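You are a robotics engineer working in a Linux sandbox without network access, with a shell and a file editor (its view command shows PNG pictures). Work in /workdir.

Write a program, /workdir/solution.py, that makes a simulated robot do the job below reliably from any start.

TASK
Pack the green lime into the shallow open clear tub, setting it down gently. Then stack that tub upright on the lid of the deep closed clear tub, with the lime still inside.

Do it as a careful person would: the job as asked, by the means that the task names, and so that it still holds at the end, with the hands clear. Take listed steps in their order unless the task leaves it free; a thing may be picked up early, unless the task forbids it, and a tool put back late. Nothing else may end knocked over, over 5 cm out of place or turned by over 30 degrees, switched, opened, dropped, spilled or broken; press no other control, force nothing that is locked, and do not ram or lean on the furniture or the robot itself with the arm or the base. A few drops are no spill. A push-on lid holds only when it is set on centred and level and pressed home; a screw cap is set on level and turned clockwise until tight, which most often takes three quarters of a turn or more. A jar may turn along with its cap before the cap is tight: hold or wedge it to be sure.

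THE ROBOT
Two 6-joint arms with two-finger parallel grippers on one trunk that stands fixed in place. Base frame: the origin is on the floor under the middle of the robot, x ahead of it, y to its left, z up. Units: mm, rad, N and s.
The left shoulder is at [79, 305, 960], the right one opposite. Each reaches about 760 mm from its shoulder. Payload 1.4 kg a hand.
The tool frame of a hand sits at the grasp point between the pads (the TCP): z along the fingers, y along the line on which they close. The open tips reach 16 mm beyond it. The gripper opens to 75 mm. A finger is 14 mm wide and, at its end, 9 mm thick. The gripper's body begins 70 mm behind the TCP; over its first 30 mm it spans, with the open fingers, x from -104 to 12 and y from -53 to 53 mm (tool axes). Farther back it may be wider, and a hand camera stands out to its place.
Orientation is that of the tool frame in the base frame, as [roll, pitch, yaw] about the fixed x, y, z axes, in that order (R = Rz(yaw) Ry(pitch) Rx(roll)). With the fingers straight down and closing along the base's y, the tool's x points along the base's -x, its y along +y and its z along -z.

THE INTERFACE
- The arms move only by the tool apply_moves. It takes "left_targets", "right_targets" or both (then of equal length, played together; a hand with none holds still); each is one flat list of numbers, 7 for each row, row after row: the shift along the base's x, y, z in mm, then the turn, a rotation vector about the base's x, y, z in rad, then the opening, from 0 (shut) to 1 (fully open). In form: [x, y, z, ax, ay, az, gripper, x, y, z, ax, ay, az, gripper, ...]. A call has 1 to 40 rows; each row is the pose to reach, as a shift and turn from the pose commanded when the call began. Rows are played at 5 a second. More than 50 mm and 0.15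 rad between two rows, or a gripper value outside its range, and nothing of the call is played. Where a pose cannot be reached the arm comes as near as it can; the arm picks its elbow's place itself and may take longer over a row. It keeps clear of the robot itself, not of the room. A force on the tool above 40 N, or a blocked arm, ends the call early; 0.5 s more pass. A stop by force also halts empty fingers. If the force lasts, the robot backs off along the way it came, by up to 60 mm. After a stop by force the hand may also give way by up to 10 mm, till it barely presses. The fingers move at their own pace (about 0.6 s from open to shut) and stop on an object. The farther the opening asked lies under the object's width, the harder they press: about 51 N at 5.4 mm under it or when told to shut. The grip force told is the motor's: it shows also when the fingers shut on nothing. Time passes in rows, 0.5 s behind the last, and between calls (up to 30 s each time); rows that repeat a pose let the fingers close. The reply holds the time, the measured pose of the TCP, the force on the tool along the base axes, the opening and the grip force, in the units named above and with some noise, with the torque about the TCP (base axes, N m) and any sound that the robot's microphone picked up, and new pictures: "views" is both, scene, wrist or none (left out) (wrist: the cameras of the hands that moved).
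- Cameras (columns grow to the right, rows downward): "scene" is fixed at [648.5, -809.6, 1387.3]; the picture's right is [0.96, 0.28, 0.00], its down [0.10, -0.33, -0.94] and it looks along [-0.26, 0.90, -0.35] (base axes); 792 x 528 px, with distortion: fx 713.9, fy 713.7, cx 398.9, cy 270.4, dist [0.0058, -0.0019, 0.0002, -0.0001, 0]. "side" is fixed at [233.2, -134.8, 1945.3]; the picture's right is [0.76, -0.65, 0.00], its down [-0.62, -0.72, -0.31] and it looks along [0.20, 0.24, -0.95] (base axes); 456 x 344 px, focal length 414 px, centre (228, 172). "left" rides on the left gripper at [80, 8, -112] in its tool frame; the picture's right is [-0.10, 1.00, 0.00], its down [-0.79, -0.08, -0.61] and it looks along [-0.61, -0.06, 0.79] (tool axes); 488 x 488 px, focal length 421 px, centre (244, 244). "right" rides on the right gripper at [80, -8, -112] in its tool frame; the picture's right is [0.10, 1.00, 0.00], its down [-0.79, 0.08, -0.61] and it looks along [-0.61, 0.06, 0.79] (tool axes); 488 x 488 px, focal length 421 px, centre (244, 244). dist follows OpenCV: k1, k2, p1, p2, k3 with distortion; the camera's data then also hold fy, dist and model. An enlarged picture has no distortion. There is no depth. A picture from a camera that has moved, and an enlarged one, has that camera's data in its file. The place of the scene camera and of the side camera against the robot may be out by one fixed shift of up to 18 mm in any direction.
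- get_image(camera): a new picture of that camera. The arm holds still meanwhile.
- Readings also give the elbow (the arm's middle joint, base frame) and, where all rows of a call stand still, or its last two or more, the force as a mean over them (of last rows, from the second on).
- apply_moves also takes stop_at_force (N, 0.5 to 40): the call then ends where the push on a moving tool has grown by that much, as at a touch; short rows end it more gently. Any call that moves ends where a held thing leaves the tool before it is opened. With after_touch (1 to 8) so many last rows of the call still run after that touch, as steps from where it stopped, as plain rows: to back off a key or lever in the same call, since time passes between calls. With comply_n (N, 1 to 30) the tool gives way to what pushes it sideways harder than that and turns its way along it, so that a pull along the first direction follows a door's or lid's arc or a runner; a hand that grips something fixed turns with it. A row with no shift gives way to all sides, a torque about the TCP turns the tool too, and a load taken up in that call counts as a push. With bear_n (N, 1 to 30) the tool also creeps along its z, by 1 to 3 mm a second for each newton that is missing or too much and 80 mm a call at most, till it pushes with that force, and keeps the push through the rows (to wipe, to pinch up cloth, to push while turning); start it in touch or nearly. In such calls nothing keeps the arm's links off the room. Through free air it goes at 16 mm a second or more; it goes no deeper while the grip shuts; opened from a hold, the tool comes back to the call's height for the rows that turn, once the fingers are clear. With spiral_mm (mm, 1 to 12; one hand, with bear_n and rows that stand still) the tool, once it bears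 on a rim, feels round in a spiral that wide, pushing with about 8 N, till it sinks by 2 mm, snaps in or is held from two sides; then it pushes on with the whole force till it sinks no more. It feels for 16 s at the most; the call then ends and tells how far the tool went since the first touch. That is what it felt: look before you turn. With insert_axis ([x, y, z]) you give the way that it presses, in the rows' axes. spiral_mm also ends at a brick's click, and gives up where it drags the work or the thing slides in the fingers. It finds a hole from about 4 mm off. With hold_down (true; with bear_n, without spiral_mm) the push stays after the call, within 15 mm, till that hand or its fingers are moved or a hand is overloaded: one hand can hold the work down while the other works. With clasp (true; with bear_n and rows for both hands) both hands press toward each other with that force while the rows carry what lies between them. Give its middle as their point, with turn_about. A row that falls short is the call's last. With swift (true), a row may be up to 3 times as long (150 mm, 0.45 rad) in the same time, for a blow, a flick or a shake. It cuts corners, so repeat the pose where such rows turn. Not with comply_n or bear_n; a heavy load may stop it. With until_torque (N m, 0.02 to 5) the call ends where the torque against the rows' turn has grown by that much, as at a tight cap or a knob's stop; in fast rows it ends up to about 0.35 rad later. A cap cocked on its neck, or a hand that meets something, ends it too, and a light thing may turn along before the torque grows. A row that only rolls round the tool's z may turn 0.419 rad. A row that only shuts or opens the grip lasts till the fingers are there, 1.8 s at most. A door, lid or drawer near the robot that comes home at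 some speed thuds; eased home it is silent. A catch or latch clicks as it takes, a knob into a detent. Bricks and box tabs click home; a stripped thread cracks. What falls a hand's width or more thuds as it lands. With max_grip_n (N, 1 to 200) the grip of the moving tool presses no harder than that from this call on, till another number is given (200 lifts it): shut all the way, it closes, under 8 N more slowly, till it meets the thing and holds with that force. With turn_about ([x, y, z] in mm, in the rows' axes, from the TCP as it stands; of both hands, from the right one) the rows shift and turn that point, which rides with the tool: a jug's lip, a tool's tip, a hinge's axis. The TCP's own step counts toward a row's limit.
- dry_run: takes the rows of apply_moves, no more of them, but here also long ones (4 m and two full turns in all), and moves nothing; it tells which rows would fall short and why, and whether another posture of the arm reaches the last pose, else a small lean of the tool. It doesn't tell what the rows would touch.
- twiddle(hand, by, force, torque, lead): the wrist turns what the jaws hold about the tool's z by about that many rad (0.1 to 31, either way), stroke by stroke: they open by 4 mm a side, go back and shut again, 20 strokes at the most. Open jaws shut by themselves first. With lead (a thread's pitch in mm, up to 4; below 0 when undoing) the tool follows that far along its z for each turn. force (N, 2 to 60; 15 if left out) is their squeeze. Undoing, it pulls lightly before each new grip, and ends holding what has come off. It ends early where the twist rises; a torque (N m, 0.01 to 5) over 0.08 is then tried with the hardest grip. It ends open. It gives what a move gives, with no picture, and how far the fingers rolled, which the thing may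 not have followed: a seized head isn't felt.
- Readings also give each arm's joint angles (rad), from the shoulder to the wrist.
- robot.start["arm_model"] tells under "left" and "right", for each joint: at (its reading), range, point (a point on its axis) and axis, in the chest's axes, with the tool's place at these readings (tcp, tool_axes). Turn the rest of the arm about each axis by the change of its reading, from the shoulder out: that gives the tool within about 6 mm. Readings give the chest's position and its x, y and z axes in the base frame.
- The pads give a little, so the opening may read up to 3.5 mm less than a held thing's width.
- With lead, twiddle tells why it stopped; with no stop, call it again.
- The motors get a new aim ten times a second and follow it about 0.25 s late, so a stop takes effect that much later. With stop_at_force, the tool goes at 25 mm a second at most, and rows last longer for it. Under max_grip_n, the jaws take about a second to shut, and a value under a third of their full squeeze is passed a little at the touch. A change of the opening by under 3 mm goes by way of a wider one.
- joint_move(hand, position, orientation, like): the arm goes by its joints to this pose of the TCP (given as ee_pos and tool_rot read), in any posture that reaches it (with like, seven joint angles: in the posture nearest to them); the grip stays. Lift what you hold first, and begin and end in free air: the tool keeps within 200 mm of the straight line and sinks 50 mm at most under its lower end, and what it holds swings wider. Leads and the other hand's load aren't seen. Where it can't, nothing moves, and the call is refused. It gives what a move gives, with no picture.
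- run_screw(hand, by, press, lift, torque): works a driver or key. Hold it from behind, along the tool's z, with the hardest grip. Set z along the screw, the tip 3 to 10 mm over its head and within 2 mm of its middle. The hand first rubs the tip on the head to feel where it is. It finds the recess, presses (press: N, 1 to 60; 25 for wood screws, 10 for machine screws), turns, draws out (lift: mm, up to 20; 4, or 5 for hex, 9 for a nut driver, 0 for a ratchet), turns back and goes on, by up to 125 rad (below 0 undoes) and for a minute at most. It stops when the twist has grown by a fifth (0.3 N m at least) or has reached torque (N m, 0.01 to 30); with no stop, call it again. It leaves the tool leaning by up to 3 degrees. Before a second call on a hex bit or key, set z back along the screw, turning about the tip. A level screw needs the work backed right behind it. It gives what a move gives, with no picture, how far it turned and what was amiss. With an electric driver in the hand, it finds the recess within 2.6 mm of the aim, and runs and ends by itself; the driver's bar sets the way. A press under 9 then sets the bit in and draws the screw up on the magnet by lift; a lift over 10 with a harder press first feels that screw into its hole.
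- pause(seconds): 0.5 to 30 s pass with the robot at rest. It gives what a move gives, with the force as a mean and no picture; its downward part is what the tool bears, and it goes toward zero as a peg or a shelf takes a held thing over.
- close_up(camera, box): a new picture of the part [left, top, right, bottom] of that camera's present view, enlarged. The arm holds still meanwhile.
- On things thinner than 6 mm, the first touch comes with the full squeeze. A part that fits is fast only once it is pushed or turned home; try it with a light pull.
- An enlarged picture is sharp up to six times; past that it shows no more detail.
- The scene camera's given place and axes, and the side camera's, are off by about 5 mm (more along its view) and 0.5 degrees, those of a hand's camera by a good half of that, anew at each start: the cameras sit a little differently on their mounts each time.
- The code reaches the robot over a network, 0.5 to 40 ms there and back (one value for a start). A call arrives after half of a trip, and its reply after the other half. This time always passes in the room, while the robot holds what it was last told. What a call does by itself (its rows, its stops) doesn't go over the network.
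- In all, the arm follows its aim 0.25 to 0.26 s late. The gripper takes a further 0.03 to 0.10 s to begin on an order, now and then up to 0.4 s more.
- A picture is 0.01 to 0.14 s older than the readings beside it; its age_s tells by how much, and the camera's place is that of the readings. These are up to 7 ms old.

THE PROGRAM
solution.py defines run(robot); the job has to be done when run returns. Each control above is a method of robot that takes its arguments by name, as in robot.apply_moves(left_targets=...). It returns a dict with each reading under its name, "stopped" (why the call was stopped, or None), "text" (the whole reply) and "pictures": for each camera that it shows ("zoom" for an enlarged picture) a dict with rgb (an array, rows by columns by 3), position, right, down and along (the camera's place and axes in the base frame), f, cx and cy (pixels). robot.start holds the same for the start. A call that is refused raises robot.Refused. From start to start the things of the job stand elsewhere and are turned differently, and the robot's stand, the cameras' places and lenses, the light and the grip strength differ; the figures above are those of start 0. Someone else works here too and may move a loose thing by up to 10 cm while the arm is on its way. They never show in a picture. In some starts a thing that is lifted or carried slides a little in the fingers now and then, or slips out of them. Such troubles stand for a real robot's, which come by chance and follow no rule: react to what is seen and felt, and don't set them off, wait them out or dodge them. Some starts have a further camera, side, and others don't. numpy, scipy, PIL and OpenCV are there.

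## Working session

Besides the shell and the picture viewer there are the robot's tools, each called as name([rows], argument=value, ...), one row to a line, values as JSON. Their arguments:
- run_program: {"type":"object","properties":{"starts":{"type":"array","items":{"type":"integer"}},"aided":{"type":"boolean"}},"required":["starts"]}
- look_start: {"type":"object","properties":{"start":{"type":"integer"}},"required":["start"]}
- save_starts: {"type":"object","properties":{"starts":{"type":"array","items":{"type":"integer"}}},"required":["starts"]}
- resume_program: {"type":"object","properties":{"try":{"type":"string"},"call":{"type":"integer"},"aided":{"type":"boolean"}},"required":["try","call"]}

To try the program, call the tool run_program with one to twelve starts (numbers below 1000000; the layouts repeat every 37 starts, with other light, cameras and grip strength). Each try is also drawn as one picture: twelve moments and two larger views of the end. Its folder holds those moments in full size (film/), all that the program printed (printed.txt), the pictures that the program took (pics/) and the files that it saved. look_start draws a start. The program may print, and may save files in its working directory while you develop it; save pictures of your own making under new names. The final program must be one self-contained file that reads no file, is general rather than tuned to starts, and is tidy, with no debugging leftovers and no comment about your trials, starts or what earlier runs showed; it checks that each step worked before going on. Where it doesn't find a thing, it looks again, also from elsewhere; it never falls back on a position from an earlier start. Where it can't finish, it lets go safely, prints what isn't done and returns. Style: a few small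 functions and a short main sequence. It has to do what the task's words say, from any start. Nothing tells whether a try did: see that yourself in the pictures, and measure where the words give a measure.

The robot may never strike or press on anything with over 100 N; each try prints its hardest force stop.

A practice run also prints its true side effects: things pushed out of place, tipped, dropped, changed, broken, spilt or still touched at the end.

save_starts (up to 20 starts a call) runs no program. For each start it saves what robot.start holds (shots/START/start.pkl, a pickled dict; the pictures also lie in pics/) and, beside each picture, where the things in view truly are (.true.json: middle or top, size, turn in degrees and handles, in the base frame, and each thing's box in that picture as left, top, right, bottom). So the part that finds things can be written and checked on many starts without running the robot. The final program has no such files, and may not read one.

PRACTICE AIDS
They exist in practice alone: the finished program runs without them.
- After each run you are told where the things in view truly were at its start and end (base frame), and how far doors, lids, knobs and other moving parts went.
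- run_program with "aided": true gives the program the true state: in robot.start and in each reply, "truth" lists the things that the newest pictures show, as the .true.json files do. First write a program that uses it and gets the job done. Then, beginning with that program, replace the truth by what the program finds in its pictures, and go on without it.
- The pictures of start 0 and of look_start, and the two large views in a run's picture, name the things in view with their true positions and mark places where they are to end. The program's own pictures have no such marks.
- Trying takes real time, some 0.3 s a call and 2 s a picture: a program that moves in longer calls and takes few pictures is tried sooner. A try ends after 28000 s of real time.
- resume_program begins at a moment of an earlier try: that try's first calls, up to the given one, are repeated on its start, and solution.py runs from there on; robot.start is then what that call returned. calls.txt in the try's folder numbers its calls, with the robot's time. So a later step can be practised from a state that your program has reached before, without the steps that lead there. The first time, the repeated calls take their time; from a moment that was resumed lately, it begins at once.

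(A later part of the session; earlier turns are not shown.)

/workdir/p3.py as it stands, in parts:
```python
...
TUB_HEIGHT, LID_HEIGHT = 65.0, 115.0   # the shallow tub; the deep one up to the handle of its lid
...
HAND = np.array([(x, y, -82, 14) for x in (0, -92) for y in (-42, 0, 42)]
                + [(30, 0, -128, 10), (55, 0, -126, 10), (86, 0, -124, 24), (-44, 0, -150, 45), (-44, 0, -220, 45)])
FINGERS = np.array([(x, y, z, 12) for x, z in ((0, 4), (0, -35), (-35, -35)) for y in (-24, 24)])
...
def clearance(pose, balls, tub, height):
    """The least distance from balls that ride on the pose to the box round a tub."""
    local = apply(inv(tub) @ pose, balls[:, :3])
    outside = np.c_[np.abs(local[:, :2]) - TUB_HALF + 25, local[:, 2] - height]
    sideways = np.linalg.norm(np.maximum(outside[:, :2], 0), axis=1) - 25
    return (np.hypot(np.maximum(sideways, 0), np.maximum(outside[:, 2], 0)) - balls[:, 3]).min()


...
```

```bash
cd /workdir && cat p3.py
```

```text
# ---------------------------------------------------------------- planning

TUB_HEIGHT, LID_HEIGHT = 65.0, 115.0   # the shallow tub; the deep one up to the handle of its lid
WALL_LEAN = 16                         # degrees: fingers leaning so across the wall hold the tub without sag
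LIME_OVER_COUNTER, LIME_OVER_TUB = 23.0, 27.0
CAMERA = np.array([80, 0, -112])
# Balls (x, y, z, radius in tool axes) that stand for the gripper's body, its camera and the wrist.
HAND = np.array([(x, y, -82, 14) for x in (0, -92) for y in (-42, 0, 42)]
                + [(30, 0, -128, 10), (55, 0, -126, 10), (86, 0, -124, 24), (-44, 0, -150, 45), (-44, 0, -220, 45)])
FINGERS = np.array([(x, y, z, 12) for x, z in ((0, 4), (0, -35), (-35, -35)) for y in (-24, 24)])
OPEN_HAND = np.vstack([HAND, FINGERS * [1, 1.7, 1, 1]])
TUB_SHELL = np.array([(x * (78 - inset), y * (71 - inset), z, 10) for inset, z in ((0, 55), (16, 10))
                      for x, y in ((1, 0), (1, .6), (.9, .9), (.6, 1), (0, 1)) for x in (x, -x) for y in (y, -y)])


def clearance(pose, balls, tub, height):
    """The least distance from balls that ride on the pose to the box round a tub."""
    local = apply(inv(tub) @ pose, balls[:, :3])
    outside = np.c_[np.abs(local[:, :2]) - TUB_HALF + 25, local[:, 2] - height]
    sideways = np.linalg.norm(np.maximum(outside[:, :2], 0), axis=1) - 25
    return (np.hypot(np.maximum(sideways, 0), np.maximum(outside[:, 2], 0)) - balls[:, 3]).min()


def viewpoint(arm, target, distance, azimuth=None, off_axis=23, attempt=0):
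    """A pose, high over the counter, from which the hand's camera sees the target clear of the fingers."""
    if azimuth is None:
        azimuth = heading(target - arm.points[0])
    azimuth, distance = azimuth + (0, 30, -30)[attempt] * np.sign(arm.points[0, 1]), distance + 40 * attempt
    options = product(range(-40, 41, 10), range(40, 76, 5), range(-120, 121, 20), (0, 40, 90))
    for aside, tilt, roll, farther in sorted(options, key=lambda o: np.abs(np.subtract(o, [0, 50, 0, 0])) @ [1, 1.5, 0.12, 0.3]):
        sight = pointing(azimuth + aside, tilt)
        axes = sight @ turn('z', roll) @ turn('y', off_axis)
        pose = frame(target - (distance + farther) * sight[:, 2] - axes @ CAMERA, axes)
        if pose[2, 3] > COUNTER + 125 and pose[0, 3] > 250 and arm.solve(pose)[1] > 0.1:
            return pose
    raise Trouble(f'the {arm.side} hand cannot get a view')


def lime_grip(arm, lime, tub):
    """The steepest pose on the lime that the arm can take with its open hand clear of the tub."""
    place = [*lime[:2], COUNTER + LIME_OVER_COUNTER]
    options = product(range(-40, 41, 20), range(30, 76, 4), range(-90, 91, 15))
    for aside, tilt, roll in sorted(options, key=lambda o: abs(o[0]) + o[1] + abs(o[2]) / 2):
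        pose = frame(place, pointing(heading(lime - arm.points[0]) + aside, tilt) @ turn('z', roll))
        if all(clearance(p, OPEN_HAND, tub, TUB_HEIGHT) > 6 and arm.solve(p)[1] > 0.12
               and (apply(p, OPEN_HAND[:, :3])[:, 2] - OPEN_HAND[:, 3]).min() > COUNTER + 3
               for p in (pose, backed(pose, 35), backed(pose, 70))):
            return pose
    raise Trouble(f'the {arm.side} hand cannot get at the lime')


def can_pack(arm, tub):
    """Whether the hand reaches the middle of the tub without touching its rim."""
    with suppress(Trouble):
        return not on_lid(tub) and clearance(arm.facing(apply(tub, 20 * UP)), HAND, tub, TUB_HEIGHT) > 0
    return False


def wall_grips(lime, choices):
    """Tool poses, in the shallow tub's own axes, that pinch a wall deep and near its middle; each with a cost."""
    fingers = np.array([(0, y, z) for y in (-24, 24) for z in (12, -4, -20)])
    for wall, azimuth, tilt in product(range(4), (0, 180), [*range(-20, 60, 5), 58]):
        rim = frame(np.zeros(3), turn('z', 90 * wall)) @ frame([0, TUB_HALF[1 - wall % 2] - 6, TUB_HEIGHT - 1])
        axes, found = turn('x', -WALL_LEAN) @ pointing(azimuth, tilt), {}
        for aside, depth in product((0, 12, -12, 24, -24), (38, 35, 32, 29, 26)):
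            grip = backed(rim @ frame([aside, 0, 0], axes), -depth / np.cos(np.radians(tilt)))
            misses_lime = lime is None or np.linalg.norm(apply(grip, fingers) - lime, axis=1).min() > 34
            if misses_lime and clearance(grip, HAND, np.eye(4), TUB_HEIGHT) > -1.5:
                found.setdefault(aside, (grip, abs(aside) / 60 + (38 - depth) / 15))
        yield from list(found.values())[:choices]


def carry_route(tub, goal, pull):
    """Poses of the tub: just off the ground, high enough for the goal and pulled nearer, and over the goal."""
    over = max(goal[2, 3], tub[2, 3]) + 35
    flat = from_rotvec(np.cross(tub[:3, 2], UP)) @ tub[:3, :3]
    return [shifted(tub, 35 * UP), frame([*tub[:2, 3] + pull, over], flat), frame([*goal[:2, 3], over], goal[:3, :3])]


def plan_carry(arm, tub, lime, goals, deep):
    """The best (score, grip, goal, pull) for this arm to take the shallow tub to one of the goals, or None."""
    def margin(poses, joints=EASY_POSTURE):
        worst = 1.0
        for pose in poses:
            joints, room = arm.solve(pose, joints)
            free = min(clearance(pose, np.vstack([HAND, FINGERS]), deep, LID_HEIGHT),
                       (apply(pose, HAND[:, :3])[:, 2] - HAND[:, 3]).min() - COUNTER)
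            worst = min(worst, room / 0.25, (free - 5) / 25)
            if worst < 0.2:
                break
        return worst

    def handling(pose):
        return margin([pose, backed(pose, 70), backed(pose, 130), shifted(pose, 35 * UP)])

    def hides(place, grip):
        return (place @ grip - place)[1, 3] * np.sign(arm.points[0, 1]) < -35

    plans = []
    for grip, grip_cost in wall_grips(lime, 5 if on_lid(tub) else 1):
        pick = handling(tub @ grip)
        for goal in goals if pick >= 0.2 else []:
            place = 0 if on_lid(goal) and hides(goal, grip) else handling(goal @ grip)
            for pull in ((0, 0), (-30, 0), (-25, 25), (-60, 0), (-50, 50), (-90, 20)) if place >= 0.3 else []:
                route = carry_route(tub, goal, pull)
                way = between(route[0], route[1], 40) + between(route[1], route[2], 80)
                if min(clearance(pose, TUB_SHELL, deep, LID_HEIGHT) for pose in way) < 10:
                    continue
                room = min(pick, place, margin([pose @ grip for pose in way]))
                if room >= 0.2:
                    cost = angle(goal, tub) / 400 + np.hypot(*pull) / 300 + grip_cost + hides(tub, grip)
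                    plans.append((room - cost, grip, goal, pull))
                if room >= 0.6:
                    break
    return max(plans, key=lambda plan: plan[0], default=None)


def on_lid(tub):
    return tub[2, 3] > COUNTER + LID_HEIGHT / 2


def lid_goals(deep):
    return [deep @ frame(LID_HEIGHT * UP, turn('z', yaw)) for yaw in range(0, 360, 90)]


def choose_carry(arms, tub, lime, deep):
    """An arm and its plan: the first arm's to the lid if the lime is packed, else to a place from where that works."""
    plan = lime is not None and plan_carry(arms[0], tub, lime, lid_goals(deep), deep)
    if plan:
        return arms[0], plan
    beside = [frame(deep[:3, 3] + [-20, -280 * np.sign(deep[1, 3]), 0], turn('z', yaw)) for yaw in range(0, 360, 90)]
    beside = [place for place in beside if plan_carry(arms[0], place, lime, lid_goals(deep), deep)]
    plans = [(arm, plan) for arm in arms if (plan := plan_carry(arm, tub, lime, beside, deep))]
    if not plans:
        raise Trouble('no hand can take the shallow tub from where it is')
    return max(plans, key=lambda choice: choice[1][0])
```

```bash
cd /workdir && cat p4.py; cat dev.py dev2.py; cat tp7.py tp8.py sm.sh
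```

```text
# ---------------------------------------------------------------- finding the things

LIME_SHARE = 0.3                       # of the weight of the packed tub
FAR = 130                              # mm round a place within which a look finds a thing


def park(arm):
    """Take the empty hand up and back to its own side."""
    if arm.holding:
        set_down(arm, [], arm.gap + 20)
    x, y, z = arm.pose[:3, 3]
    way = [arm.facing(np.array([min(x, 300) if z < COUNTER else x, y, COUNTER + 125]), 14)] if z < COUNTER + 110 else []
    home, arm.opening = frame([300, 1.1 * arm.points[0, 1], COUNTER + 220], pointing(0, 38)), 1.0
    if apart(arm.pose, home) > 25:
        arm.move(*way, home)


def by_distance(arms, point):
    return sorted(arms, key=lambda arm: abs(arm.points[0, 1] - point[1]))


def places(first):
    """Places along the counter to look at, outward from the first."""
    sideways = [first + y for y in (0, -170, 170, -340, 340, -510, 510) if abs(first + y) < 620]
    return [standing(x, y) for part in (sideways[:3], sideways[3:]) for x in (540, 660) for y in part]


def see_tub(arm, shape, guess, distance, spread=FAR, aim=40, attempts=3, level=True, **view):
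    """Look for a tub near the guess, if need be from other sides; one that stands on the counter also levels the hand."""
    for attempt in range(attempts):
        arm.move(viewpoint(arm, guess[:3, 3] + aim * UP, distance, attempt=attempt, **view))
        arm.view = arm.look()
        tub = find_tub(arm.view, shape, guess, spread)
        if tub is not None:
            return arm.level(tub) if level and not on_lid(tub) and slant(tub) < 10 else tub
    raise Trouble(f'the {shape.name} is not where it was expected')


def see_lime(picture, guess):
    """The lime on the counter near the guess, placed by both its size and the counter's height."""
    for lime in find_limes(picture):
        lying = picture.on_plane(lime, frame(COUNTER * UP), LIME_OVER_COUNTER)
        fits = np.linalg.norm(lime - lying) < 0.2 * np.linalg.norm(lime - picture.eye)
        if fits and np.linalg.norm(lying - guess) < 1.5 * FAR:
            return (lime + lying) / 2
    raise Trouble('the lime is not where it was expected')


def search(arms, name, guesses, see):
    """Look at one place after the other, each with the nearer hand, till see(arm, guess) finds the thing."""
    for guess in guesses:
        arm, other = by_distance(arms, guess[:3, 3] - [0, 80, 0])
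        with suppress(Trouble):
            park(other)
            return see(arm, guess)
    raise Trouble(f'the {name} was not found')


def survey_deep(arm, guess):
    rough = see_tub(arm, Deep, guess, 420, attempts=2, level=False, off_axis=27)
    return see_tub(arm, Deep, standing(*rough[:2, 3], heading(rough[:3, 0])), 380, off_axis=25)


def survey_shallow(arm, guess):
    tub = see_tub(arm, Shallow, guess, 380, attempts=1)
    if apart(tub, guess) > 70:
        tub = see_tub(arm, Shallow, tub, 330)
    return tub, lime_in(arm.view, tub)


def survey_lime(arm, guess):
    target = guess[:3, 3] + LIME_OVER_COUNTER * UP
    arm.move(viewpoint(arm, target, 400))
    return see_lime(arm.look(), target)


# ---------------------------------------------------------------- letting go

def let_go(arm, gap):
    """Open slowly and draw the hand out backward."""
    arm.grip(gap, 8)
    arm.move(backed(arm.pose, 60), backed(arm.pose, 130), step=14)


def lower(arm, give=60):
    """Sink slowly, step by step, till the hand no longer follows: what it holds has come to rest."""
    for _ in range(40):
        start = arm.pose
        with suppress(Trouble):
            if arm.holding:
                arm.move(shifted(start, -10 * UP), step=4, give=give)
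        if arm.pose[2, 3] > start[2, 3] - 4.5:
            break


def set_down(arm, way, gap, give=60):
    """Take what the hand holds along the way, lower it till it rests, and let go."""
    for pose in way:
        with suppress(Trouble):
            if arm.holding:
                arm.move(pose, step=16, give=give)
    lower(arm, give)
    let_go(arm, gap)


# ---------------------------------------------------------------- packing the lime

def pick_lime(arm, lime, tub):
    """Close in on the lime, looking again on the way, and grip it lightly."""
    for _ in range(4):
        arm.move(viewpoint(arm, lime, 270))
        lime = see_lime(arm.look(), lime)
        grip = lime_grip(arm, lime, tub)
        arm.move(backed(grip, 70))
        lime = see_lime(arm.look(), lime)
        if np.linalg.norm(lime - grip[:3, 3]) < 25:
            break
    else:
        raise Trouble('the lime keeps moving')
    grip = frame(lime, grip[:3, :3])
    try:
        arm.move(backed(grip, 35), grip, step=12)
        arm.grip(0, 7, max_grip_n=12)
        if not 38 < arm.gap < 64:
            raise Trouble('the fingers missed the lime')
    except Trouble:
        let_go(arm, 75)
        raise
    return grip


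def held_lime(arm, picture):
    """The lime's middle in the axes of the hand that holds it."""
    seen = [apply(inv(arm.pose), lime) for lime in find_limes(picture)]
    return next((lime * [1, 0, 1] for lime in seen if np.linalg.norm(lime) < 25), np.zeros(3))


def put_lime(arm, pose):
    """Lower the lime till it touches, which it should at about the pose, and release it there."""
    arm.move(shifted(pose, 25 * UP), step=16)
    arm.move(shifted(pose, 3 * UP), step=4)
    lower(arm)
    say(f'   put lag {arm.pose[2,3]-pose[2,3]:.1f}')
    if arm.pose[2, 3] > pose[2, 3] + 18:
        raise Trouble('something is under the lime')
    let_go(arm, arm.gap + 12)


def hover_over(arm, tub):
    """Bring the lime over the tub; return the tub as seen from there, and the picture."""
    for _ in range(3):
        if not arm.holding:
            raise Trouble('the lime slipped out')
        tub = see_tub(arm, Shallow, tub, 350, off_axis=19)
        arm.move(shifted(backed(arm.facing(apply(tub, LIME_OVER_TUB * UP)), 25), 65 * UP))
        picture = arm.look()
        near = find_tub(picture, Shallow, tub, 15)
        if arm.holding and near is not None:
            near[:3, 3] = picture.on_plane(near[:3, 3], tub, 0)
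            if apart(near, tub) < 25:
                return near, picture
    raise Trouble('the shallow tub keeps moving')


def pack_lime(arm, lime, tub):
    """Take the lime and set it down in the middle of the tub; if that fails, put it back."""
    grip = pick_lime(arm, lime, tub)
    above = shifted(grip, 115 * UP)
    try:
        arm.move(above, step=20)
        tub, picture = hover_over(arm, tub)
        put_lime(arm, arm.facing(apply(tub, LIME_OVER_TUB * UP)) @ frame(-held_lime(arm, picture)))
    except Trouble:
        if arm.holding:
            set_down(arm, [frame([*arm.pose[:2, 3], above[2, 3]], arm.pose[:3, :3]), above, shifted(grip, 18 * UP)], 75)
        raise


# ---------------------------------------------------------------- moving the shallow tub

def look_on(watcher, shape, guess, spread=FAR):
    """See a tub with the second hand from its own side, well clear of the hand at work."""
    aim = 95 if shape is Deep else 40
    return see_tub(watcher, shape, guess, 440, spread, aim, azimuth=-70 * np.sign(watcher.points[0, 1]))


def watch_tub(watcher, expected, spread=30):
    """The shallow tub near the expected pose in an enlarged picture, and that picture."""
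    picture = watcher.look(watcher.view.box(expected[:3, 3] + 10 * UP, 340))
    tub = find_tub(picture, Shallow, expected, spread)
    if tub is None:
        raise Trouble('the shallow tub is not where it should be')
    return tub, picture


def take_tub(holder, watcher, planned, grip):
    """Pinch the tub's wall; return where the holder and where the watcher have the tub."""
    seen, tub = look_on(watcher, Shallow, planned), see_tub(holder, Shallow, planned, 330)
    if apart(tub, planned) > 45 or apart(tub, seen) > 55 or angle(tub, planned) > 15:
        raise Trouble('the shallow tub has moved')
    holder.opening = 0.6
    try:
        holder.move(backed(tub @ grip, 130), backed(tub @ grip, 70))
        if apart(watch_tub(watcher, seen)[0], seen) > 14:
            raise Trouble('the shallow tub has moved')
        holder.move(tub @ grip, step=12)
        holder.grip(0, max_grip_n=200)
        if not 8 < holder.gap < 18:
            raise Trouble('the fingers missed the wall of the tub')
    except Trouble:
        let_go(holder, 45)
        raise
    return tub, seen


def seat_tub(holder, watcher, tub, lime, deep):
    """Steer the weight of the held tub over the lid's narrow handle and lower it till it sinks no more."""
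    deep, lowered_from = look_on(watcher, Deep, deep), np.inf
    for allowed in np.linspace(2.3, 4.5, 12):
        if not holder.holding:
            raise Trouble('the tub slipped out')
        tub, picture = watch_tub(watcher, tub, 40)
        deep = find_tub(picture, Deep, deep, 15)
        if deep is None:
            raise Trouble('the deep tub is not where it was')
        seen = lime_in(picture, tub)
        lime = lime if seen is None else seen
        goal = min(lid_goals(deep), key=lambda goal: angle(goal, tub)) @ frame(-LIME_SHARE * lime * [1, 1, 0])
        along, across, gap = (tub - goal)[:3, 3] @ deep[:3, :3]
        say(f'   seat along {along:.1f} across {across:.1f} gap {gap:.1f} sunk {lowered_from-tub[2,3]:.1f} ang {angle(goal,tub):.1f} slant {slant(inv(goal)@tub):.1f} lime {lime} seen {seen is not None}')
        aligned = abs(across) < allowed and abs(along) < 3 * allowed and slant(inv(goal) @ tub) < allowed + 1.5
        if aligned and lowered_from - tub[2, 3] < 2 and gap < 8:
            return
        start, change = holder.pose, shifted(goal, (min(gap, 0) - 8 if aligned else 9) * UP) @ inv(tub)
        way = [shifted(start, (10 - gap) * UP)] if gap < 4 and not aligned else []
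        holder.move(*way, change @ start, step=4 if aligned else 10, give=4)
        tub, lowered_from = holder.pose @ inv(start) @ tub, tub[2, 3] if aligned else np.inf
    raise Trouble('the tub would not settle over the handle')


def carry_tub(holder, watcher, tub, lime, deep, plan):
    """Take the shallow tub to the plan's goal while the other hand watches; if that fails, put it back."""
    _, grip, goal, pull = plan
    tub, seen = take_tub(holder, watcher, tub, grip)
    route, way_back = carry_route(tub, goal, pull), [shifted(tub, 15 * UP)]
    try:
        holder.move(shifted(tub, 14 * UP) @ grip, step=7, give=8)
        for station in route[:2]:
            holder.move(station @ grip, step=12, give=8)
            expected = holder.pose @ inv(grip)
            held = tub @ inv(seen) @ watch_tub(watcher, seen @ inv(tub) @ expected)[0]
            say(f'   held off {apart(held,expected):.1f} ang {angle(held,expected):.1f}')
            grip = inv(held) @ holder.pose
            if not holder.holding or apart(held, expected) > 22 or angle(held, expected) > 11:
                raise Trouble('the tub slid in the fingers')
            way_back.insert(0, station)
        holder.move(route[2] @ grip, step=20, give=8)
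        way_back.insert(0, shifted(route[2], 10 * UP))
        if on_lid(goal):
            seat_tub(holder, watcher, holder.pose @ inv(grip), lime, deep)
    except Trouble:
        with suppress(Trouble):
            park(watcher)
        set_down(holder, [pose @ grip for pose in way_back], 42, give=12)
        raise
    if on_lid(goal):
        let_go(holder, 42)
    else:
        set_down(holder, [shifted(goal, 15 * UP) @ grip], 42, give=8)


def move_tub(arms, tub, lime, deep):
    """Take the shallow tub onto the lid or, as a first step, to a handier place. Return where it went."""
    holder, plan = choose_carry(by_distance(arms, deep[:3, 3]), tub, lime, deep)
    say('   plan',holder.side,(plan[2]@plan[1]-plan[2])[:3,3],plan[2][:3,3],plan[3])
    park(holder)
    carry_tub(holder, next(arm for arm in arms if arm is not holder), tub, lime, deep, plan)
    return plan[2]


def check_stack(arms, tub, deep):
    """See the stack from the side: the deep tub, and whether the shallow one stands level on the middle of its lid."""
    holder, watcher = by_distance(arms, tub[:3, 3])
    park(holder)
    deep = look_on(watcher, Deep, standing(*tub[:2, 3], heading(deep[:3, 0])), 50)
    stack = inv(deep) @ watch_tub(watcher, tub, 50)[0]
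    say('   stack',stack[:3,3],slant(stack))
    return deep, slant(stack) < 6 and apart(stack, frame(LID_HEIGHT * UP)) < 25


# ---------------------------------------------------------------- the job

def main(robot):
    arms = [Arm(robot, 'left'), Arm(robot, 'right')]
    tubs, deeps, missing = [], [], 'the lime is not packed'
    for _ in range(10):
        try:
            for arm in arms:
                park(arm)
            tub, lime = search(arms, 'shallow tub', tubs + places(0), survey_shallow)
            say('round',tub[:3,3],slant(tub),lime)
            tubs = [tub]
            if lime is None:
                found = search(arms, 'lime', places(-280), survey_lime)
                arm = by_distance(arms, found)[0]
                if can_pack(arm, tub):
                    pack_lime(arm, found, tub)
                    continue
            if on_lid(tub) and deeps:
                deep, stacked = check_stack(arms, tub, deeps[0])
                if stacked and lime is not None:
                    park(arms[0]); park(arms[1])
                    print('The lime is in the shallow tub, and that stands on the lid.')
                    return
            else:
                deep = search(arms, 'deep tub', deeps + places(280), survey_deep)
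            deeps = [deep]
            tubs = [tub, lid_goals(deep)[0]]
            tubs.insert(0, move_tub(arms, tub, lime, deep))
        except Trouble as trouble:
            say('TROUBLE',len(LOG)-1,trouble)
    print('Not done.')

# ---- dev hooks
import pickle,builtins
np.set_printoptions(suppress=True,linewidth=200,precision=1)
def say(*a): builtins.print(*a,file=open("out.txt","a"))
LOG=[]; TRUTH={}
MODEL={'left': {'at': [-0.26913, 0.12479, 0.0, 2.0731, 0.94527, 1.57917, -0.2721], 'range': [[-2.58309, 3.01942], [-1.53589, 2.05949], [0.0, 0.0], [0.03491, 3.05433], [-1.53589, 1.53589], [0.03491, 3.10669], [-2.05949, 2.05949]], 'point': [[60.0, 300.0, -40.9], [79.3, 305.3, 0.0], [79.3, 305.3, 0.0], [111.0, 314.0, 261.9], [336.2, 376.1, 166.8], [374.1, 386.6, 92.7], [335.9, 376.4, 57.5]], 'axis': [[0.0, 0.0, -1.0], [-0.2659, 0.964, 0.0], [0.0, 0.0, 0.0], [-0.2659, 0.964, 0.0], [-0.2659, 0.964, 0.0], [0.964, 0.2659, -0.0015], [0.0037, -0.0077, 1.0]], 'slides': [False, False, False, False, False, False, False], 'tcp': [291.4, 377.5, -73.4], 'tool_axes': [[-1.0, 0.0029, 0.0037], [0.003, 1.0, 0.0077], [-0.0037, 0.0077, -1.0]]}, 'right': {'at': [-0.26983, 0.12846, 0.0, 2.07764, 0.93253, 1.57533, -0.28239], 'range': [[-2.58309, 3.01942], [-1.53589, 2.05949], [0.0, 0.0], [0.03491, 3.05433], [-1.53589, 1.53589], [0.03491, 3.10669], [-2.05949, 2.05949]], 'point': [[60.0, -300.0, -40.9], [79.3, -305.3, 0.0], [79.3, -305.3, 0.0], [111.9, -314.3, 261.8], [336.2, -376.4, 164.7], [374.5, -387.0, 90.9], [336.5, -376.6, 55.4]], 'axis': [[0.0, 0.0, 1.0], [0.2665, 0.9638, 0.0], [0.0, 0.0, 0.0], [0.2665, 0.9638, 0.0], [0.2665, 0.9638, 0.0], [-0.9638, 0.2665, -0.0029], [0.0016, -0.0052, -1.0]], 'slides': [False, False, False, False, False, False, False], 'tcp': [292.7, -377.9, -75.6],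 'tool_axes': [[-0.9999, -0.0127, -0.0016], [-0.0127, 0.9999, -0.0052], [0.0016, -0.0052, -1.0]]}}
class Spy:
    def __init__(s,r): s.r=r; s.start=dict(r.start); s.start.setdefault('arm_model',MODEL); s.Refused=r.Refused; s.note('start',{},r.start)
    def note(s,n,k,r):
        LOG.append((n,k,r))
        for t in r.get('truth',[]): TRUTH[t['name']]=t
    def __getattr__(s,n):
        def f(**k):
            r=getattr(s.r,n)(**k); s.note(n,k,r)
            if r.get('stopped') or 'reach' in r['text'] or 'sound' in r['text']: say('   #',len(LOG)-1,(r.get('stopped') or '')[:90],[l[:150] for l in r['text'].split('\n') if 'reach' in l or 'sound' in l])
            return r
        return f
def tr(n): return np.array(TRUTH[n]['centre'])
def show(tag,*names):
    say(len(LOG)-1,tag,*[f"{n} {tr(n)} y{TRUTH[n].get('yaw')} t{TRUTH[n].get('tilt')} |" for n in names or ('lime','leaf tub')])
def run(robot):
    try: main(Spy(robot))
    finally: pickle.dump(LOG,open('log.pkl','wb'))

_ft=find_tub
def find_tub(picture,shape,guess,spread):
    r=_ft(picture,shape,guess,spread)
    n='leaf tub' if shape is Shallow else 'clear tub'; t=TRUTH.get(n); d=''
    if t and r is not None: d=f"true {t['centre']} y{t['yaw']} t{t.get('tilt')} err {apply(r,UP*(32.5 if shape is Shallow else 50))-t['centre']} slant {slant(r):.1f}"
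    say(' ',len(LOG)-1,shape.name[:4],f'{find_tub.score:.2f}','NONE' if r is None else '',f'sp{spread}',d)
    FITS.append((len(LOG)-1,picture.pose.copy(),shape.name,guess,spread,None,r,find_tub.score))
    return r
FITS=[]
def run(robot):
    try: main(Spy(robot))
    finally: pickle.dump(LOG,open('log.pkl','wb')); pickle.dump(FITS,open('fits.pkl','wb')); say('END',len(LOG)-1,[r['time'] for n,k,r in LOG if 'time' in r][-1])
from tp import *
for s in range(int(sys.argv[1]),37,2):
    T=truth(s); st=pickle.load(open(f'shots/{s}/start.pkl','rb')); left,right=[Arm(types.SimpleNamespace(start=st),h) for h in('left','right')]
    tub=frame(np.r_[T['leaf tub']['centre'][:2],900],turn('z',T['leaf tub']['yaw'])); deep=frame(np.r_[T['clear tub']['centre'][:2],900],turn('z',-90)); lime=np.array([0,0,27.])
    t0=time.time(); o=f'{s} {tub[:2,3]} {deep[:2,3]}'
    for _ in range(2):
        try: arm,p=choose_carry([left,right],tub,lime,deep)
        except Trouble as e: o+=' NONE'; break
        o+=f' | {arm.side} {p[0]:.2f} '+desc(p[1:],tub); tub=p[2]
        if on_lid(tub): break
    print(o,round(time.time()-t0),flush=True)
from tp4 import *
for dx,dy in ((490,280),(540,230),(540,330),(590,230),(590,330)):
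  deep=frame([dx,dy,900],turn('z',-90)); goal=lid_goals(deep)[0]; o=[]
  for grip,c in wall_grips(np.array([0,0,27.]),1):
    G=goal@grip
    if (G-goal)[1,3]<40 or G[0,2]<0.5: continue
    o.append(f"t{np.degrees(np.arccos(-G[2,2])):.0f} z{grip[2,3]:.0f} room {min(left.solve(p)[1] for p in (G,backed(G,70),backed(G,130),shifted(G,35*UP)))/.25:.2f} free {(clearance(G,np.vstack([HAND,FINGERS]),deep,LID_HEIGHT)-5)/25:.2f}")
  print(dx,dy,' | '.join(o))
for d in runs/$1_*; do echo "${d##*_}: $(grep -c seat $d/out.txt) seats; $(grep -c plan $d/out.txt) plans; $(grep 'put lag' $d/out.txt | tr -d '\n'); $(grep stack $d/out.txt | cut -c1-36 | tr -d '\n') $(grep END $d/out.txt)"; grep "TROUBLE\|#\|NONE" $d/out.txt | cut -c1-140 | head -8; done
cat runs/$1_*/out.txt | awk '$2=="shal"||$2=="deep"{ if($4!="NONE"){k=$2" "$4; if(!(k in m)||$3<m[k])m[k]=$3}} END{for(k in m)printf "%s min %s; ",k,m[k]; print ""}'
```

```bash
cd /workdir && diff old/p3_v2.py p3.py; cat tp.py tp4.py | head -60; grep -h "plan\|held off" runs/026_*/out.txt runs/025_*/out.txt | head -80
```

```text
59,69c59,70
< def wall_grips(lime):
<     """Tool poses, in the shallow tub's own axes, that pinch a wall as near its middle as the lime allows."""
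<     fingers = np.array([(0, y, z) for y in (-27, 27) for z in (12, -4, -20)])
<     for wall, azimuth, tilt in product(range(4), (0, 180), range(-20, 60, 5)):
<         for aside in (0, 12, -12, 24, -24):
<             rim = frame(np.zeros(3), turn('z', 90 * wall)) @ frame([aside, TUB_HALF[1 - wall % 2] - 6, TUB_HEIGHT - 1])
<             grip = backed(rim @ frame(np.zeros(3), turn('x', -WALL_LEAN) @ pointing(azimuth, tilt)), -24 / np.cos(np.radians(tilt)))
<             if lime is None or np.linalg.norm(apply(grip, fingers) - lime, axis=1).min() > 34:
<                 if clearance(grip, HAND, np.eye(4), TUB_HEIGHT) > 3:
<                     yield grip, abs(aside)
<                 break
---
> def wall_grips(lime, choices):
>     """Tool poses, in the shallow tub's own axes, that pinch a wall deep and near its middle; each with a cost."""
>     fingers = np.array([(0, y, z) for y in (-24, 24) for z in (12, -4, -20)])
>     for wall, azimuth, tilt in product(range(4), (0, 180), [*range(-20, 60, 5), 58]):
>         rim = frame(np.zeros(3), turn('z', 90 * wall)) @ frame([0, TUB_HALF[1 - wall % 2] - 6, TUB_HEIGHT - 1])
>         axes, found = turn('x', -WALL_LEAN) @ pointing(azimuth, tilt), {}
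>         for aside, depth in product((0, 12, -12, 24, -24), (38, 35, 32, 29, 26)):
>             grip = backed(rim @ frame([aside, 0, 0], axes), -depth / np.cos(np.radians(tilt)))
>             misses_lime = lime is None or np.linalg.norm(apply(grip, fingers) - lime, axis=1).min() > 34
>             if misses_lime and clearance(grip, HAND, np.eye(4), TUB_HEIGHT) > -1.5:
>                 found.setdefault(aside, (grip, abs(aside) / 60 + (38 - depth) / 15))
>         yield from list(found.values())[:choices]
99c100
<     for grip, aside in wall_grips(lime):
---
>     for grip, grip_cost in wall_grips(lime, 5 if on_lid(tub) else 1):
110c111
<                     cost = angle(goal, tub) / 400 + np.hypot(*pull) / 300 + aside / 60 + hides(tub, grip)
---
>                     cost = angle(goal, tub) / 400 + np.hypot(*pull) / 300 + grip_cost + hides(tub, grip)
import pickle,glob,json,time,types,sys
exec(open('p1.py').read()+open('p2.py').read()+open('p3.py').read())
np.set_printoptions(suppress=True,linewidth=200,precision=1)
def truth(s):
    T={}
    for f in glob.glob(f'shots/{s}/pics/*.true.json'):
        j=json.load(open(f)); j=j if isinstance(j,list) else j.get('things',j)
        for t in j: T[t['name']]=t
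    return T
def desc(p,tub):
    g,goal,pull=p; G=goal@g
    return f"grip {(G-goal)[:3,3].round()} tilt {round(np.degrees(np.arccos(-G[2,2])))} az {round(heading(G[:3,2]))} pull {pull} swing {angle(goal,tub):.0f}"
if __name__=='__main__':
  for s in range(int(sys.argv[1]),37,2):
    T=truth(s); st=pickle.load(open(f'shots/{s}/start.pkl','rb')); left,right=[Arm(types.SimpleNamespace(start=st),h) for h in('left','right')]
    tub=frame(np.r_[T['leaf tub']['centre'][:2],900],turn('z',T['leaf tub']['yaw'])); deep=frame(np.r_[T['clear tub']['centre'][:2],900],turn('z',-90)); lime=np.array([0,0,27.])
    t0=time.time(); p=plan_carry(left,tub,lime,lid_goals(deep),deep)
    if p: print(s,tub[:2,3],deep[:2,3],desc(p,tub),round(time.time()-t0,1)); continue
    for a in (left,right):
        p=plan_carry(a,tub,lime,handy_goals(deep),deep)
        if p:
            q=plan_carry(left,p[1],lime,lid_goals(deep),deep); print(s,tub[:2,3],deep[:2,3],'TWO',a.side,desc(p,tub),'then',q and desc(q,p[1]),round(time.time()-t0,1))
        else: print(s,'none',a.side)
from tp import *
st=pickle.load(open('shots/0/start.pkl','rb')); left,right=[Arm(types.SimpleNamespace(start=st),h) for h in('left','right')]
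def why(arm,tub,lime,deep):
    for grip,aside in wall_grips(lime,5):
        G=tub@grip
        if (G-tub)[1,3]<40: continue
        rs=[arm.solve(p)[1] for p in (G,backed(G,70),backed(G,130),shifted(G,35*UP))]
        if min(rs)>-1: print((G-tub)[:3,3],round(np.degrees(np.arccos(-G[2,2]))),'az',round(heading(G[:3,2])),np.round(rs,2).tolist(),round(clearance(G,np.vstack([HAND,FINGERS]),deep,LID_HEIGHT)))
if __name__=='__main__':
  for dx in (590,):
    deep=frame([dx,230,900],turn('z',-90))
    for sgn in (1,-1):
        tub=frame([dx+4*sgn+15,230,1013],turn('y',11*sgn)@turn('z',-90)); lime=np.array([32,45*sgn,27.])
        print(sgn); why(left,tub,lime,deep)
   plan left [31.6 74.2 40.9] [ 585.1  271.7 1015. ] (-60, 0)
   held off 9.6 ang 0.4
   held off 27.7 ang 7.1
   plan left [31.2 74.3 40.9] [ 584.3  271.6 1015. ] (-60, 0)
   held off 6.3 ang 0.2
   held off 2.6 ang 0.2
   plan right [ 20.1 -75.4  40.9] [571.  -45.3 900. ] (0, 0)
   held off 5.7 ang 0.3
   held off 1.7 ang 0.3
   plan left [24.4 76.8 40.9] [ 489.7  287.2 1015. ] (0, 0)
   held off 7.6 ang 0.8
   held off 2.3 ang 0.3
   plan left [25.8 69.5 40.9] [ 528.4  292.1 1015. ] (0, 0)
   held off 12.4 ang 0.8
   held off 3.5 ang 0.5
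   plan left [28.1 75.6 40.9] [ 589.8  283.9 1015. ] (-60, 0)
   held off 5.5 ang 2.1
   plan left [29.7 74.9 40.9] [ 546.8  326.2 1015. ] (0, 0)
   held off 5.4 ang 0.5
   held off 1.0 ang 0.1
   plan left [29.7 67.9 40.9] [ 539.   328.9 1015. ] (0, 0)
   held off 1.4 ang 0.4
   held off 51.5 ang 21.9
   plan left [29.2 68.1 40.9] [ 538.4  329.5 1015. ] (0, 0)
   held off 4.5 ang 2.4
   held off 10.0 ang 5.4
   plan left [32.5 69.3 40.9] [ 588.7  284.8 1015. ] (0, 0)
   held off 1.8 ang 2.0
   held off 3.1 ang 0.3
   plan left [-75.4  -6.4  40.9] [514.6  -3.8 900. ] (0, 0)
   held off 5.7 ang 0.3
   held off 1.3 ang 0.3
   plan left [30.1 67.7 40.9] [ 534.1  277.3 1015. ] (0, 0)
   held off 4.3 ang 1.1
   held off 1.4 ang 0.3
   plan left [26.9 69.1 40.9] [ 539.1  235.4 1015. ] (0, 0)
   held off 10.8 ang 2.9
   held off 3.2 ang 1.2
   plan left [-75.4  -8.7  40.9] [515.2 -54.  900. ] (0, 0)
   held off 4.2 ang 0.4
   held off 1.9 ang 0.4
   plan left [30.1 67.8 40.9] [ 535.7  226.3 1015. ] (0, 0)
   held off 5.2 ang 1.6
   held off 1.2 ang 0.2
   plan left [31.4 74.3 40.9] [ 585.   271.2 1015. ] (-60, 0)
   held off 9.1 ang 0.4
   held off 1.5 ang 0.4
   plan left [31.3 74.3 40.9] [ 588.3  267.6 1015. ] (-50, 50)
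   held off 6.4 ang 0.5
   held off 1.9 ang 0.6
   plan left [31.9 74.  40.9] [ 584.5  272.4 1015. ] (-60, 0)
   held off 7.1 ang 0.5
   held off 1.1 ang 0.3
   plan left [30.2 67.7 40.9] [ 586.   278.5 1015. ] (0, 0)
   held off 6.2 ang 1.9
   held off 1.6 ang 0.1
   plan right [ 20.1 -75.4  40.9] [571.9 -44.4 900. ] (0, 0)
   held off 5.6 ang 0.3
   held off 1.6 ang 0.4
   plan left [24.9 76.7 40.9] [ 595.2  232.7 1015. ] (-25, 25)
   held off 26.8 ang 3.4
   plan left [29.1 77.5 40.9] [ 600.2  233.2 1015. ] (-30, 0)
   held off 8.1 ang 3.6
   held off 4.8 ang 1.1
   plan left [31.5 74.2 40.9] [ 540.3  330.8 1015. ] (0, 0)
   held off 4.4 ang 0.9
   held off 3.3 ang 0.3
   plan left [32.5 66.6 40.9] [ 536.5  319.2 1015. ] (0, 0)
   held off 5.8 ang 2.2
   held off 3.6 ang 0.3
   plan left [29.1 68.2 40.9] [ 588.   279.3 1015. ] (-30, 0)
   held off 4.1 ang 0.8
   held off 2.4 ang 0.3
   plan left [29.6 68.  40.9] [ 583.5  276.7 1015. ] (0, 0)
   held off 4.4 ang 0.9
   held off 0.5 ang 0.2
   plan left [24.9 69.8 40.9] [ 493.1  284.4 1015. ] (0, 0)
   held off 5.8 ang 0.9
   held off 2.6 ang 0.1
   plan left [26.3 69.3 40.9] [ 538.9  235.6 1015. ] (0, 0)
```

```bash
cd /workdir && python - <<'E'
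s=open('p3.py').read()
s=s.replace("(38, 35, 32, 29, 26)","(36, 33, 30, 27, 24)").replace("TUB_HEIGHT) > -1.5:","TUB_HEIGHT) > 3:").replace("(38 - depth) / 15","(36 - depth) / 30")
s=s.replace("""        worst = 1.0
""","""        worst = 0.7
""").replace("""            free = min(clearance(pose, np.vstack([HAND, FINGERS]), deep, LID_HEIGHT),
""","""            free = min(clearance(pose, HAND, deep, LID_HEIGHT), clearance(pose, FINGERS, deep, LID_HEIGHT - 15),
""")
open('p3.py','w').write(s)
s=open('tp8.py').read()
s=s.replace("(clearance(G,np.vstack([HAND,FINGERS]),deep,LID_HEIGHT)-5)","(min(clearance(G,HAND,deep,LID_HEIGHT),clearance(G,FINGERS,deep,100))-5)")
open('tp8.py','w').write(s)
E
python tp8.py | cut -c1-900; cat runs/026_start31/out.txt | cut -c1-170 | head -50
```

```text
490 280 t34 z29 room -4.00 free 0.72 | t38 z29 room 0.18 free 0.73 | t43 z29 room 1.09 free 0.74 | t47 z29 room 1.87 free 0.75 | t52 z32 room 2.29 free 0.88 | t57 z38 room 2.53 free 0.86 | t59 z41 room 2.67 free 0.71
540 230 t34 z29 room -4.00 free 0.72 | t38 z29 room -0.10 free 0.73 | t43 z29 room 1.15 free 0.74 | t47 z29 room 1.54 free 0.75 | t52 z32 room 1.86 free 0.88 | t57 z38 room 2.14 free 0.86 | t59 z41 room 2.30 free 0.71
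540 330 t34 z29 room -4.00 free 0.72 | t38 z29 room -4.00 free 0.73 | t43 z29 room 0.09 free 0.74 | t47 z29 room 1.06 free 0.75 | t52 z32 room 1.48 free 0.88 | t57 z38 room 1.83 free 0.86 | t59 z41 room 2.01 free 0.71
590 230 t34 z29 room -4.00 free 0.72 | t38 z29 room -4.00 free 0.73 | t43 z29 room -4.00 free 0.74 | t47 z29 room 0.17 free 0.75 | t52 z32 room 1.03 free 0.88 | t57 z38 room 1.48 free 0.86 | t59 z41 room 1.69 free 0.71
590 330 t34 z29 room -4.00 free 0.72 | t38 z29 room -4.00 free 0.73 | t43 z29 room -4.00 free 0.74 | t47 z29 room -4.00 free 0.75 | t52 z32 room -4.00 free 0.88 | t57 z38 room 1.02 free 0.86 | t59 z41 room 1.32 free 0.71
  4 shal 0.73  sp130 true [598.0, 9.0, 932.0] y-124.0 t0 err [5.7 4.2 9.6] slant 2.4
round [598.5  18.1 900. ] 0.0006674058412709469 None
  15 shal 0.47  sp130 true [598.0, 9.0, 932.0] y-124.0 t0 err [1.3 6.6 2.8] slant 0.3
  17 shal 0.35  sp15 true [598.0, 9.0, 932.0] y-124.0 t0 err [ 3.1  1.3 -1.4] slant 0.8
   put lag -4.1
  25 shal 0.74  sp130 true [598.0, 9.0, 932.0] y-124.0 t0 err [-0.6  7.6 -0. ] slant 0.4
round [598.6  16.8 900. ] 2.4148365394514667e-06 [ 1.  6. 27.]
  28 deep 0.43  sp130 true [590.0, 230.0, 950.0] y-90.0 t0 err [ -5.2 -19.7 -31.8] slant 6.8
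  30 deep 0.42  sp130 true [590.0, 230.0, 950.0] y-90.0 t0 err [-17.8  -0.4 -34.7] slant 5.8
   plan right [ 20.1 -75.4  40.9] [571.  -45.3 900. ] (0, 0)
  32 shal 0.38  sp130 true [598.0, 9.0, 932.0] y-124.0 t0 err [10.5 10.7 -9. ] slant 2.0
  34 shal 0.74  sp130 true [598.0, 9.0, 932.0] y-124.0 t0 err [0.4 8.  0.3] slant 0.1
  36 shal 0.49  sp30 true [598.0, 9.0, 932.0] y-124.0 t0 err [18.5  7.4 -0.1] slant 0.2
  41 shal 0.41  sp30 true [594.0, 13.0, 957.0] y-123.0 t3 err [18.2  6.7 -0.5] slant 2.7
   held off 5.7 ang 0.3
  43 shal 0.43  sp30 true [598.0, 11.0, 962.0] y-124.0 t0 err [18.1  6.6 -1.2] slant 0.3
   held off 1.7 ang 0.3
  52 shal 0.69  sp130 true [584.0, -35.0, 932.0] y-91.0 t0 err [-0.2  8.7 -0.9] slant 0.1
round [584.  -26.4 900. ] 0.0 [-46.   7.  27.]
  55 deep 0.47  sp130 true [590.0, 230.0, 950.0] y-90.0 t0 err [14.7  5.1 12.2] slant 1.8
  57 deep 0.48  sp130 true [590.0, 230.0, 950.0] y-90.0 t0 err [ 9.7  0.9 11.6] slant 1.8
TROUBLE 57 no hand can take the shallow tub from where it is
  60 shal 0.72  sp130 true [584.0, -35.0, 932.0] y-91.0 t0 err [0.8 7.6 0.2] slant 0.1
round [584.6 -27.5 900. ] 0.0 [-46.   8.  27.]
  63 deep 0.48  sp130 true [590.0, 230.0, 950.0] y-90.0 t0 err [ 9.5  5.3 -0.1] slant 1.1
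  65 deep 0.48  sp130 true [590.0, 230.0, 950.0] y-90.0 t0 err [ 5.8  3.2 -0.5] slant 0.3
TROUBLE 65 no hand can take the shallow tub from where it is
  68 shal 0.74  sp130 true [584.0, -35.0, 932.0] y-91.0 t0 err [0.1 8.4 0.1] slant 0.1
round [584.1 -26.8 900. ] 8.537736462515939e-07 [-47.   8.  27.]
  71 deep 0.48  sp130 true [590.0, 230.0, 950.0] y-90.0 t0 err [9.9 6.8 0. ] slant 1.0
  73 deep 0.49  sp130 true [590.0, 230.0, 950.0] y-90.0 t0 err [ 5.2  3.2 -0. ] slant 0.3
TROUBLE 73 no hand can take the shallow tub from where it is
  76 shal 0.74  sp130 true [584.0, -35.0, 932.0] y-91.0 t0 err [0.7 7.3 0.6] slant 0.0
round [584.7 -27.8 900. ] 0.0 [-47.   8.  27.]
  79 deep 0.48  sp130 true [590.0, 230.0, 950.0] y-90.0 t0 err [8.8 6.8 0.1] slant 0.8
  81 deep 0.49  sp130 true [590.0, 230.0, 950.0] y-90.0 t0 err [ 5.3  3.8 -0.8] slant 0.3
TROUBLE 81 no hand can take the shallow tub from where it is
  84 shal 0.73  sp130 true [584.0, -35.0, 932.0] y-91.0 t0 err [0.9 6.3 0.6] slant 0.2
round [585.1 -28.1 900. ] 0.0 [-47.   8.  27.]
  87 deep 0.49  sp130 true [590.0, 230.0, 950.0] y-90.0 t0 err [8.8 7.1 0.1] slant 1.0
  89 deep 0.48  sp130 true [590.0, 230.0, 950.0] y-90.0 t0 err [6.  3.1 1.3] slant 0.4
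TROUBLE 89 no hand can take the shallow tub from where it is
  92 shal 0.72  sp130 true [584.0, -35.0, 932.0] y-91.0 t0 err [0.9 8.8 1.1] slant 0.3
round [584.6 -26.9 900. ] 8.537736462515939e-07 [-46.   7.  27.]
  95 deep 0.48  sp130 true [590.0, 230.0, 950.0] y-90.0 t0 err [ 8.7  6.2 -0.8] slant 1.2
  97 deep 0.49  sp130 true [590.0, 230.0, 950.0] y-90.0 t0 err [6.  3.1 0. ] slant 0.6
TROUBLE 97 no hand can take the shallow tub from where it is
  100 shal 0.73  sp130 true [584.0, -35.0, 932.0] y-91.0 t0 err [-0.1  7.4  0. ] slant 0.2
round [584.1 -27.2 900. ] 1.4787793334710982e-06 [-47.   9.  27.]
  103 deep 0.49  sp130 true [590.0, 230.0, 950.0] y-90.0 t0 err [ 9.1  6.6 -0.3] slant 1.0
```

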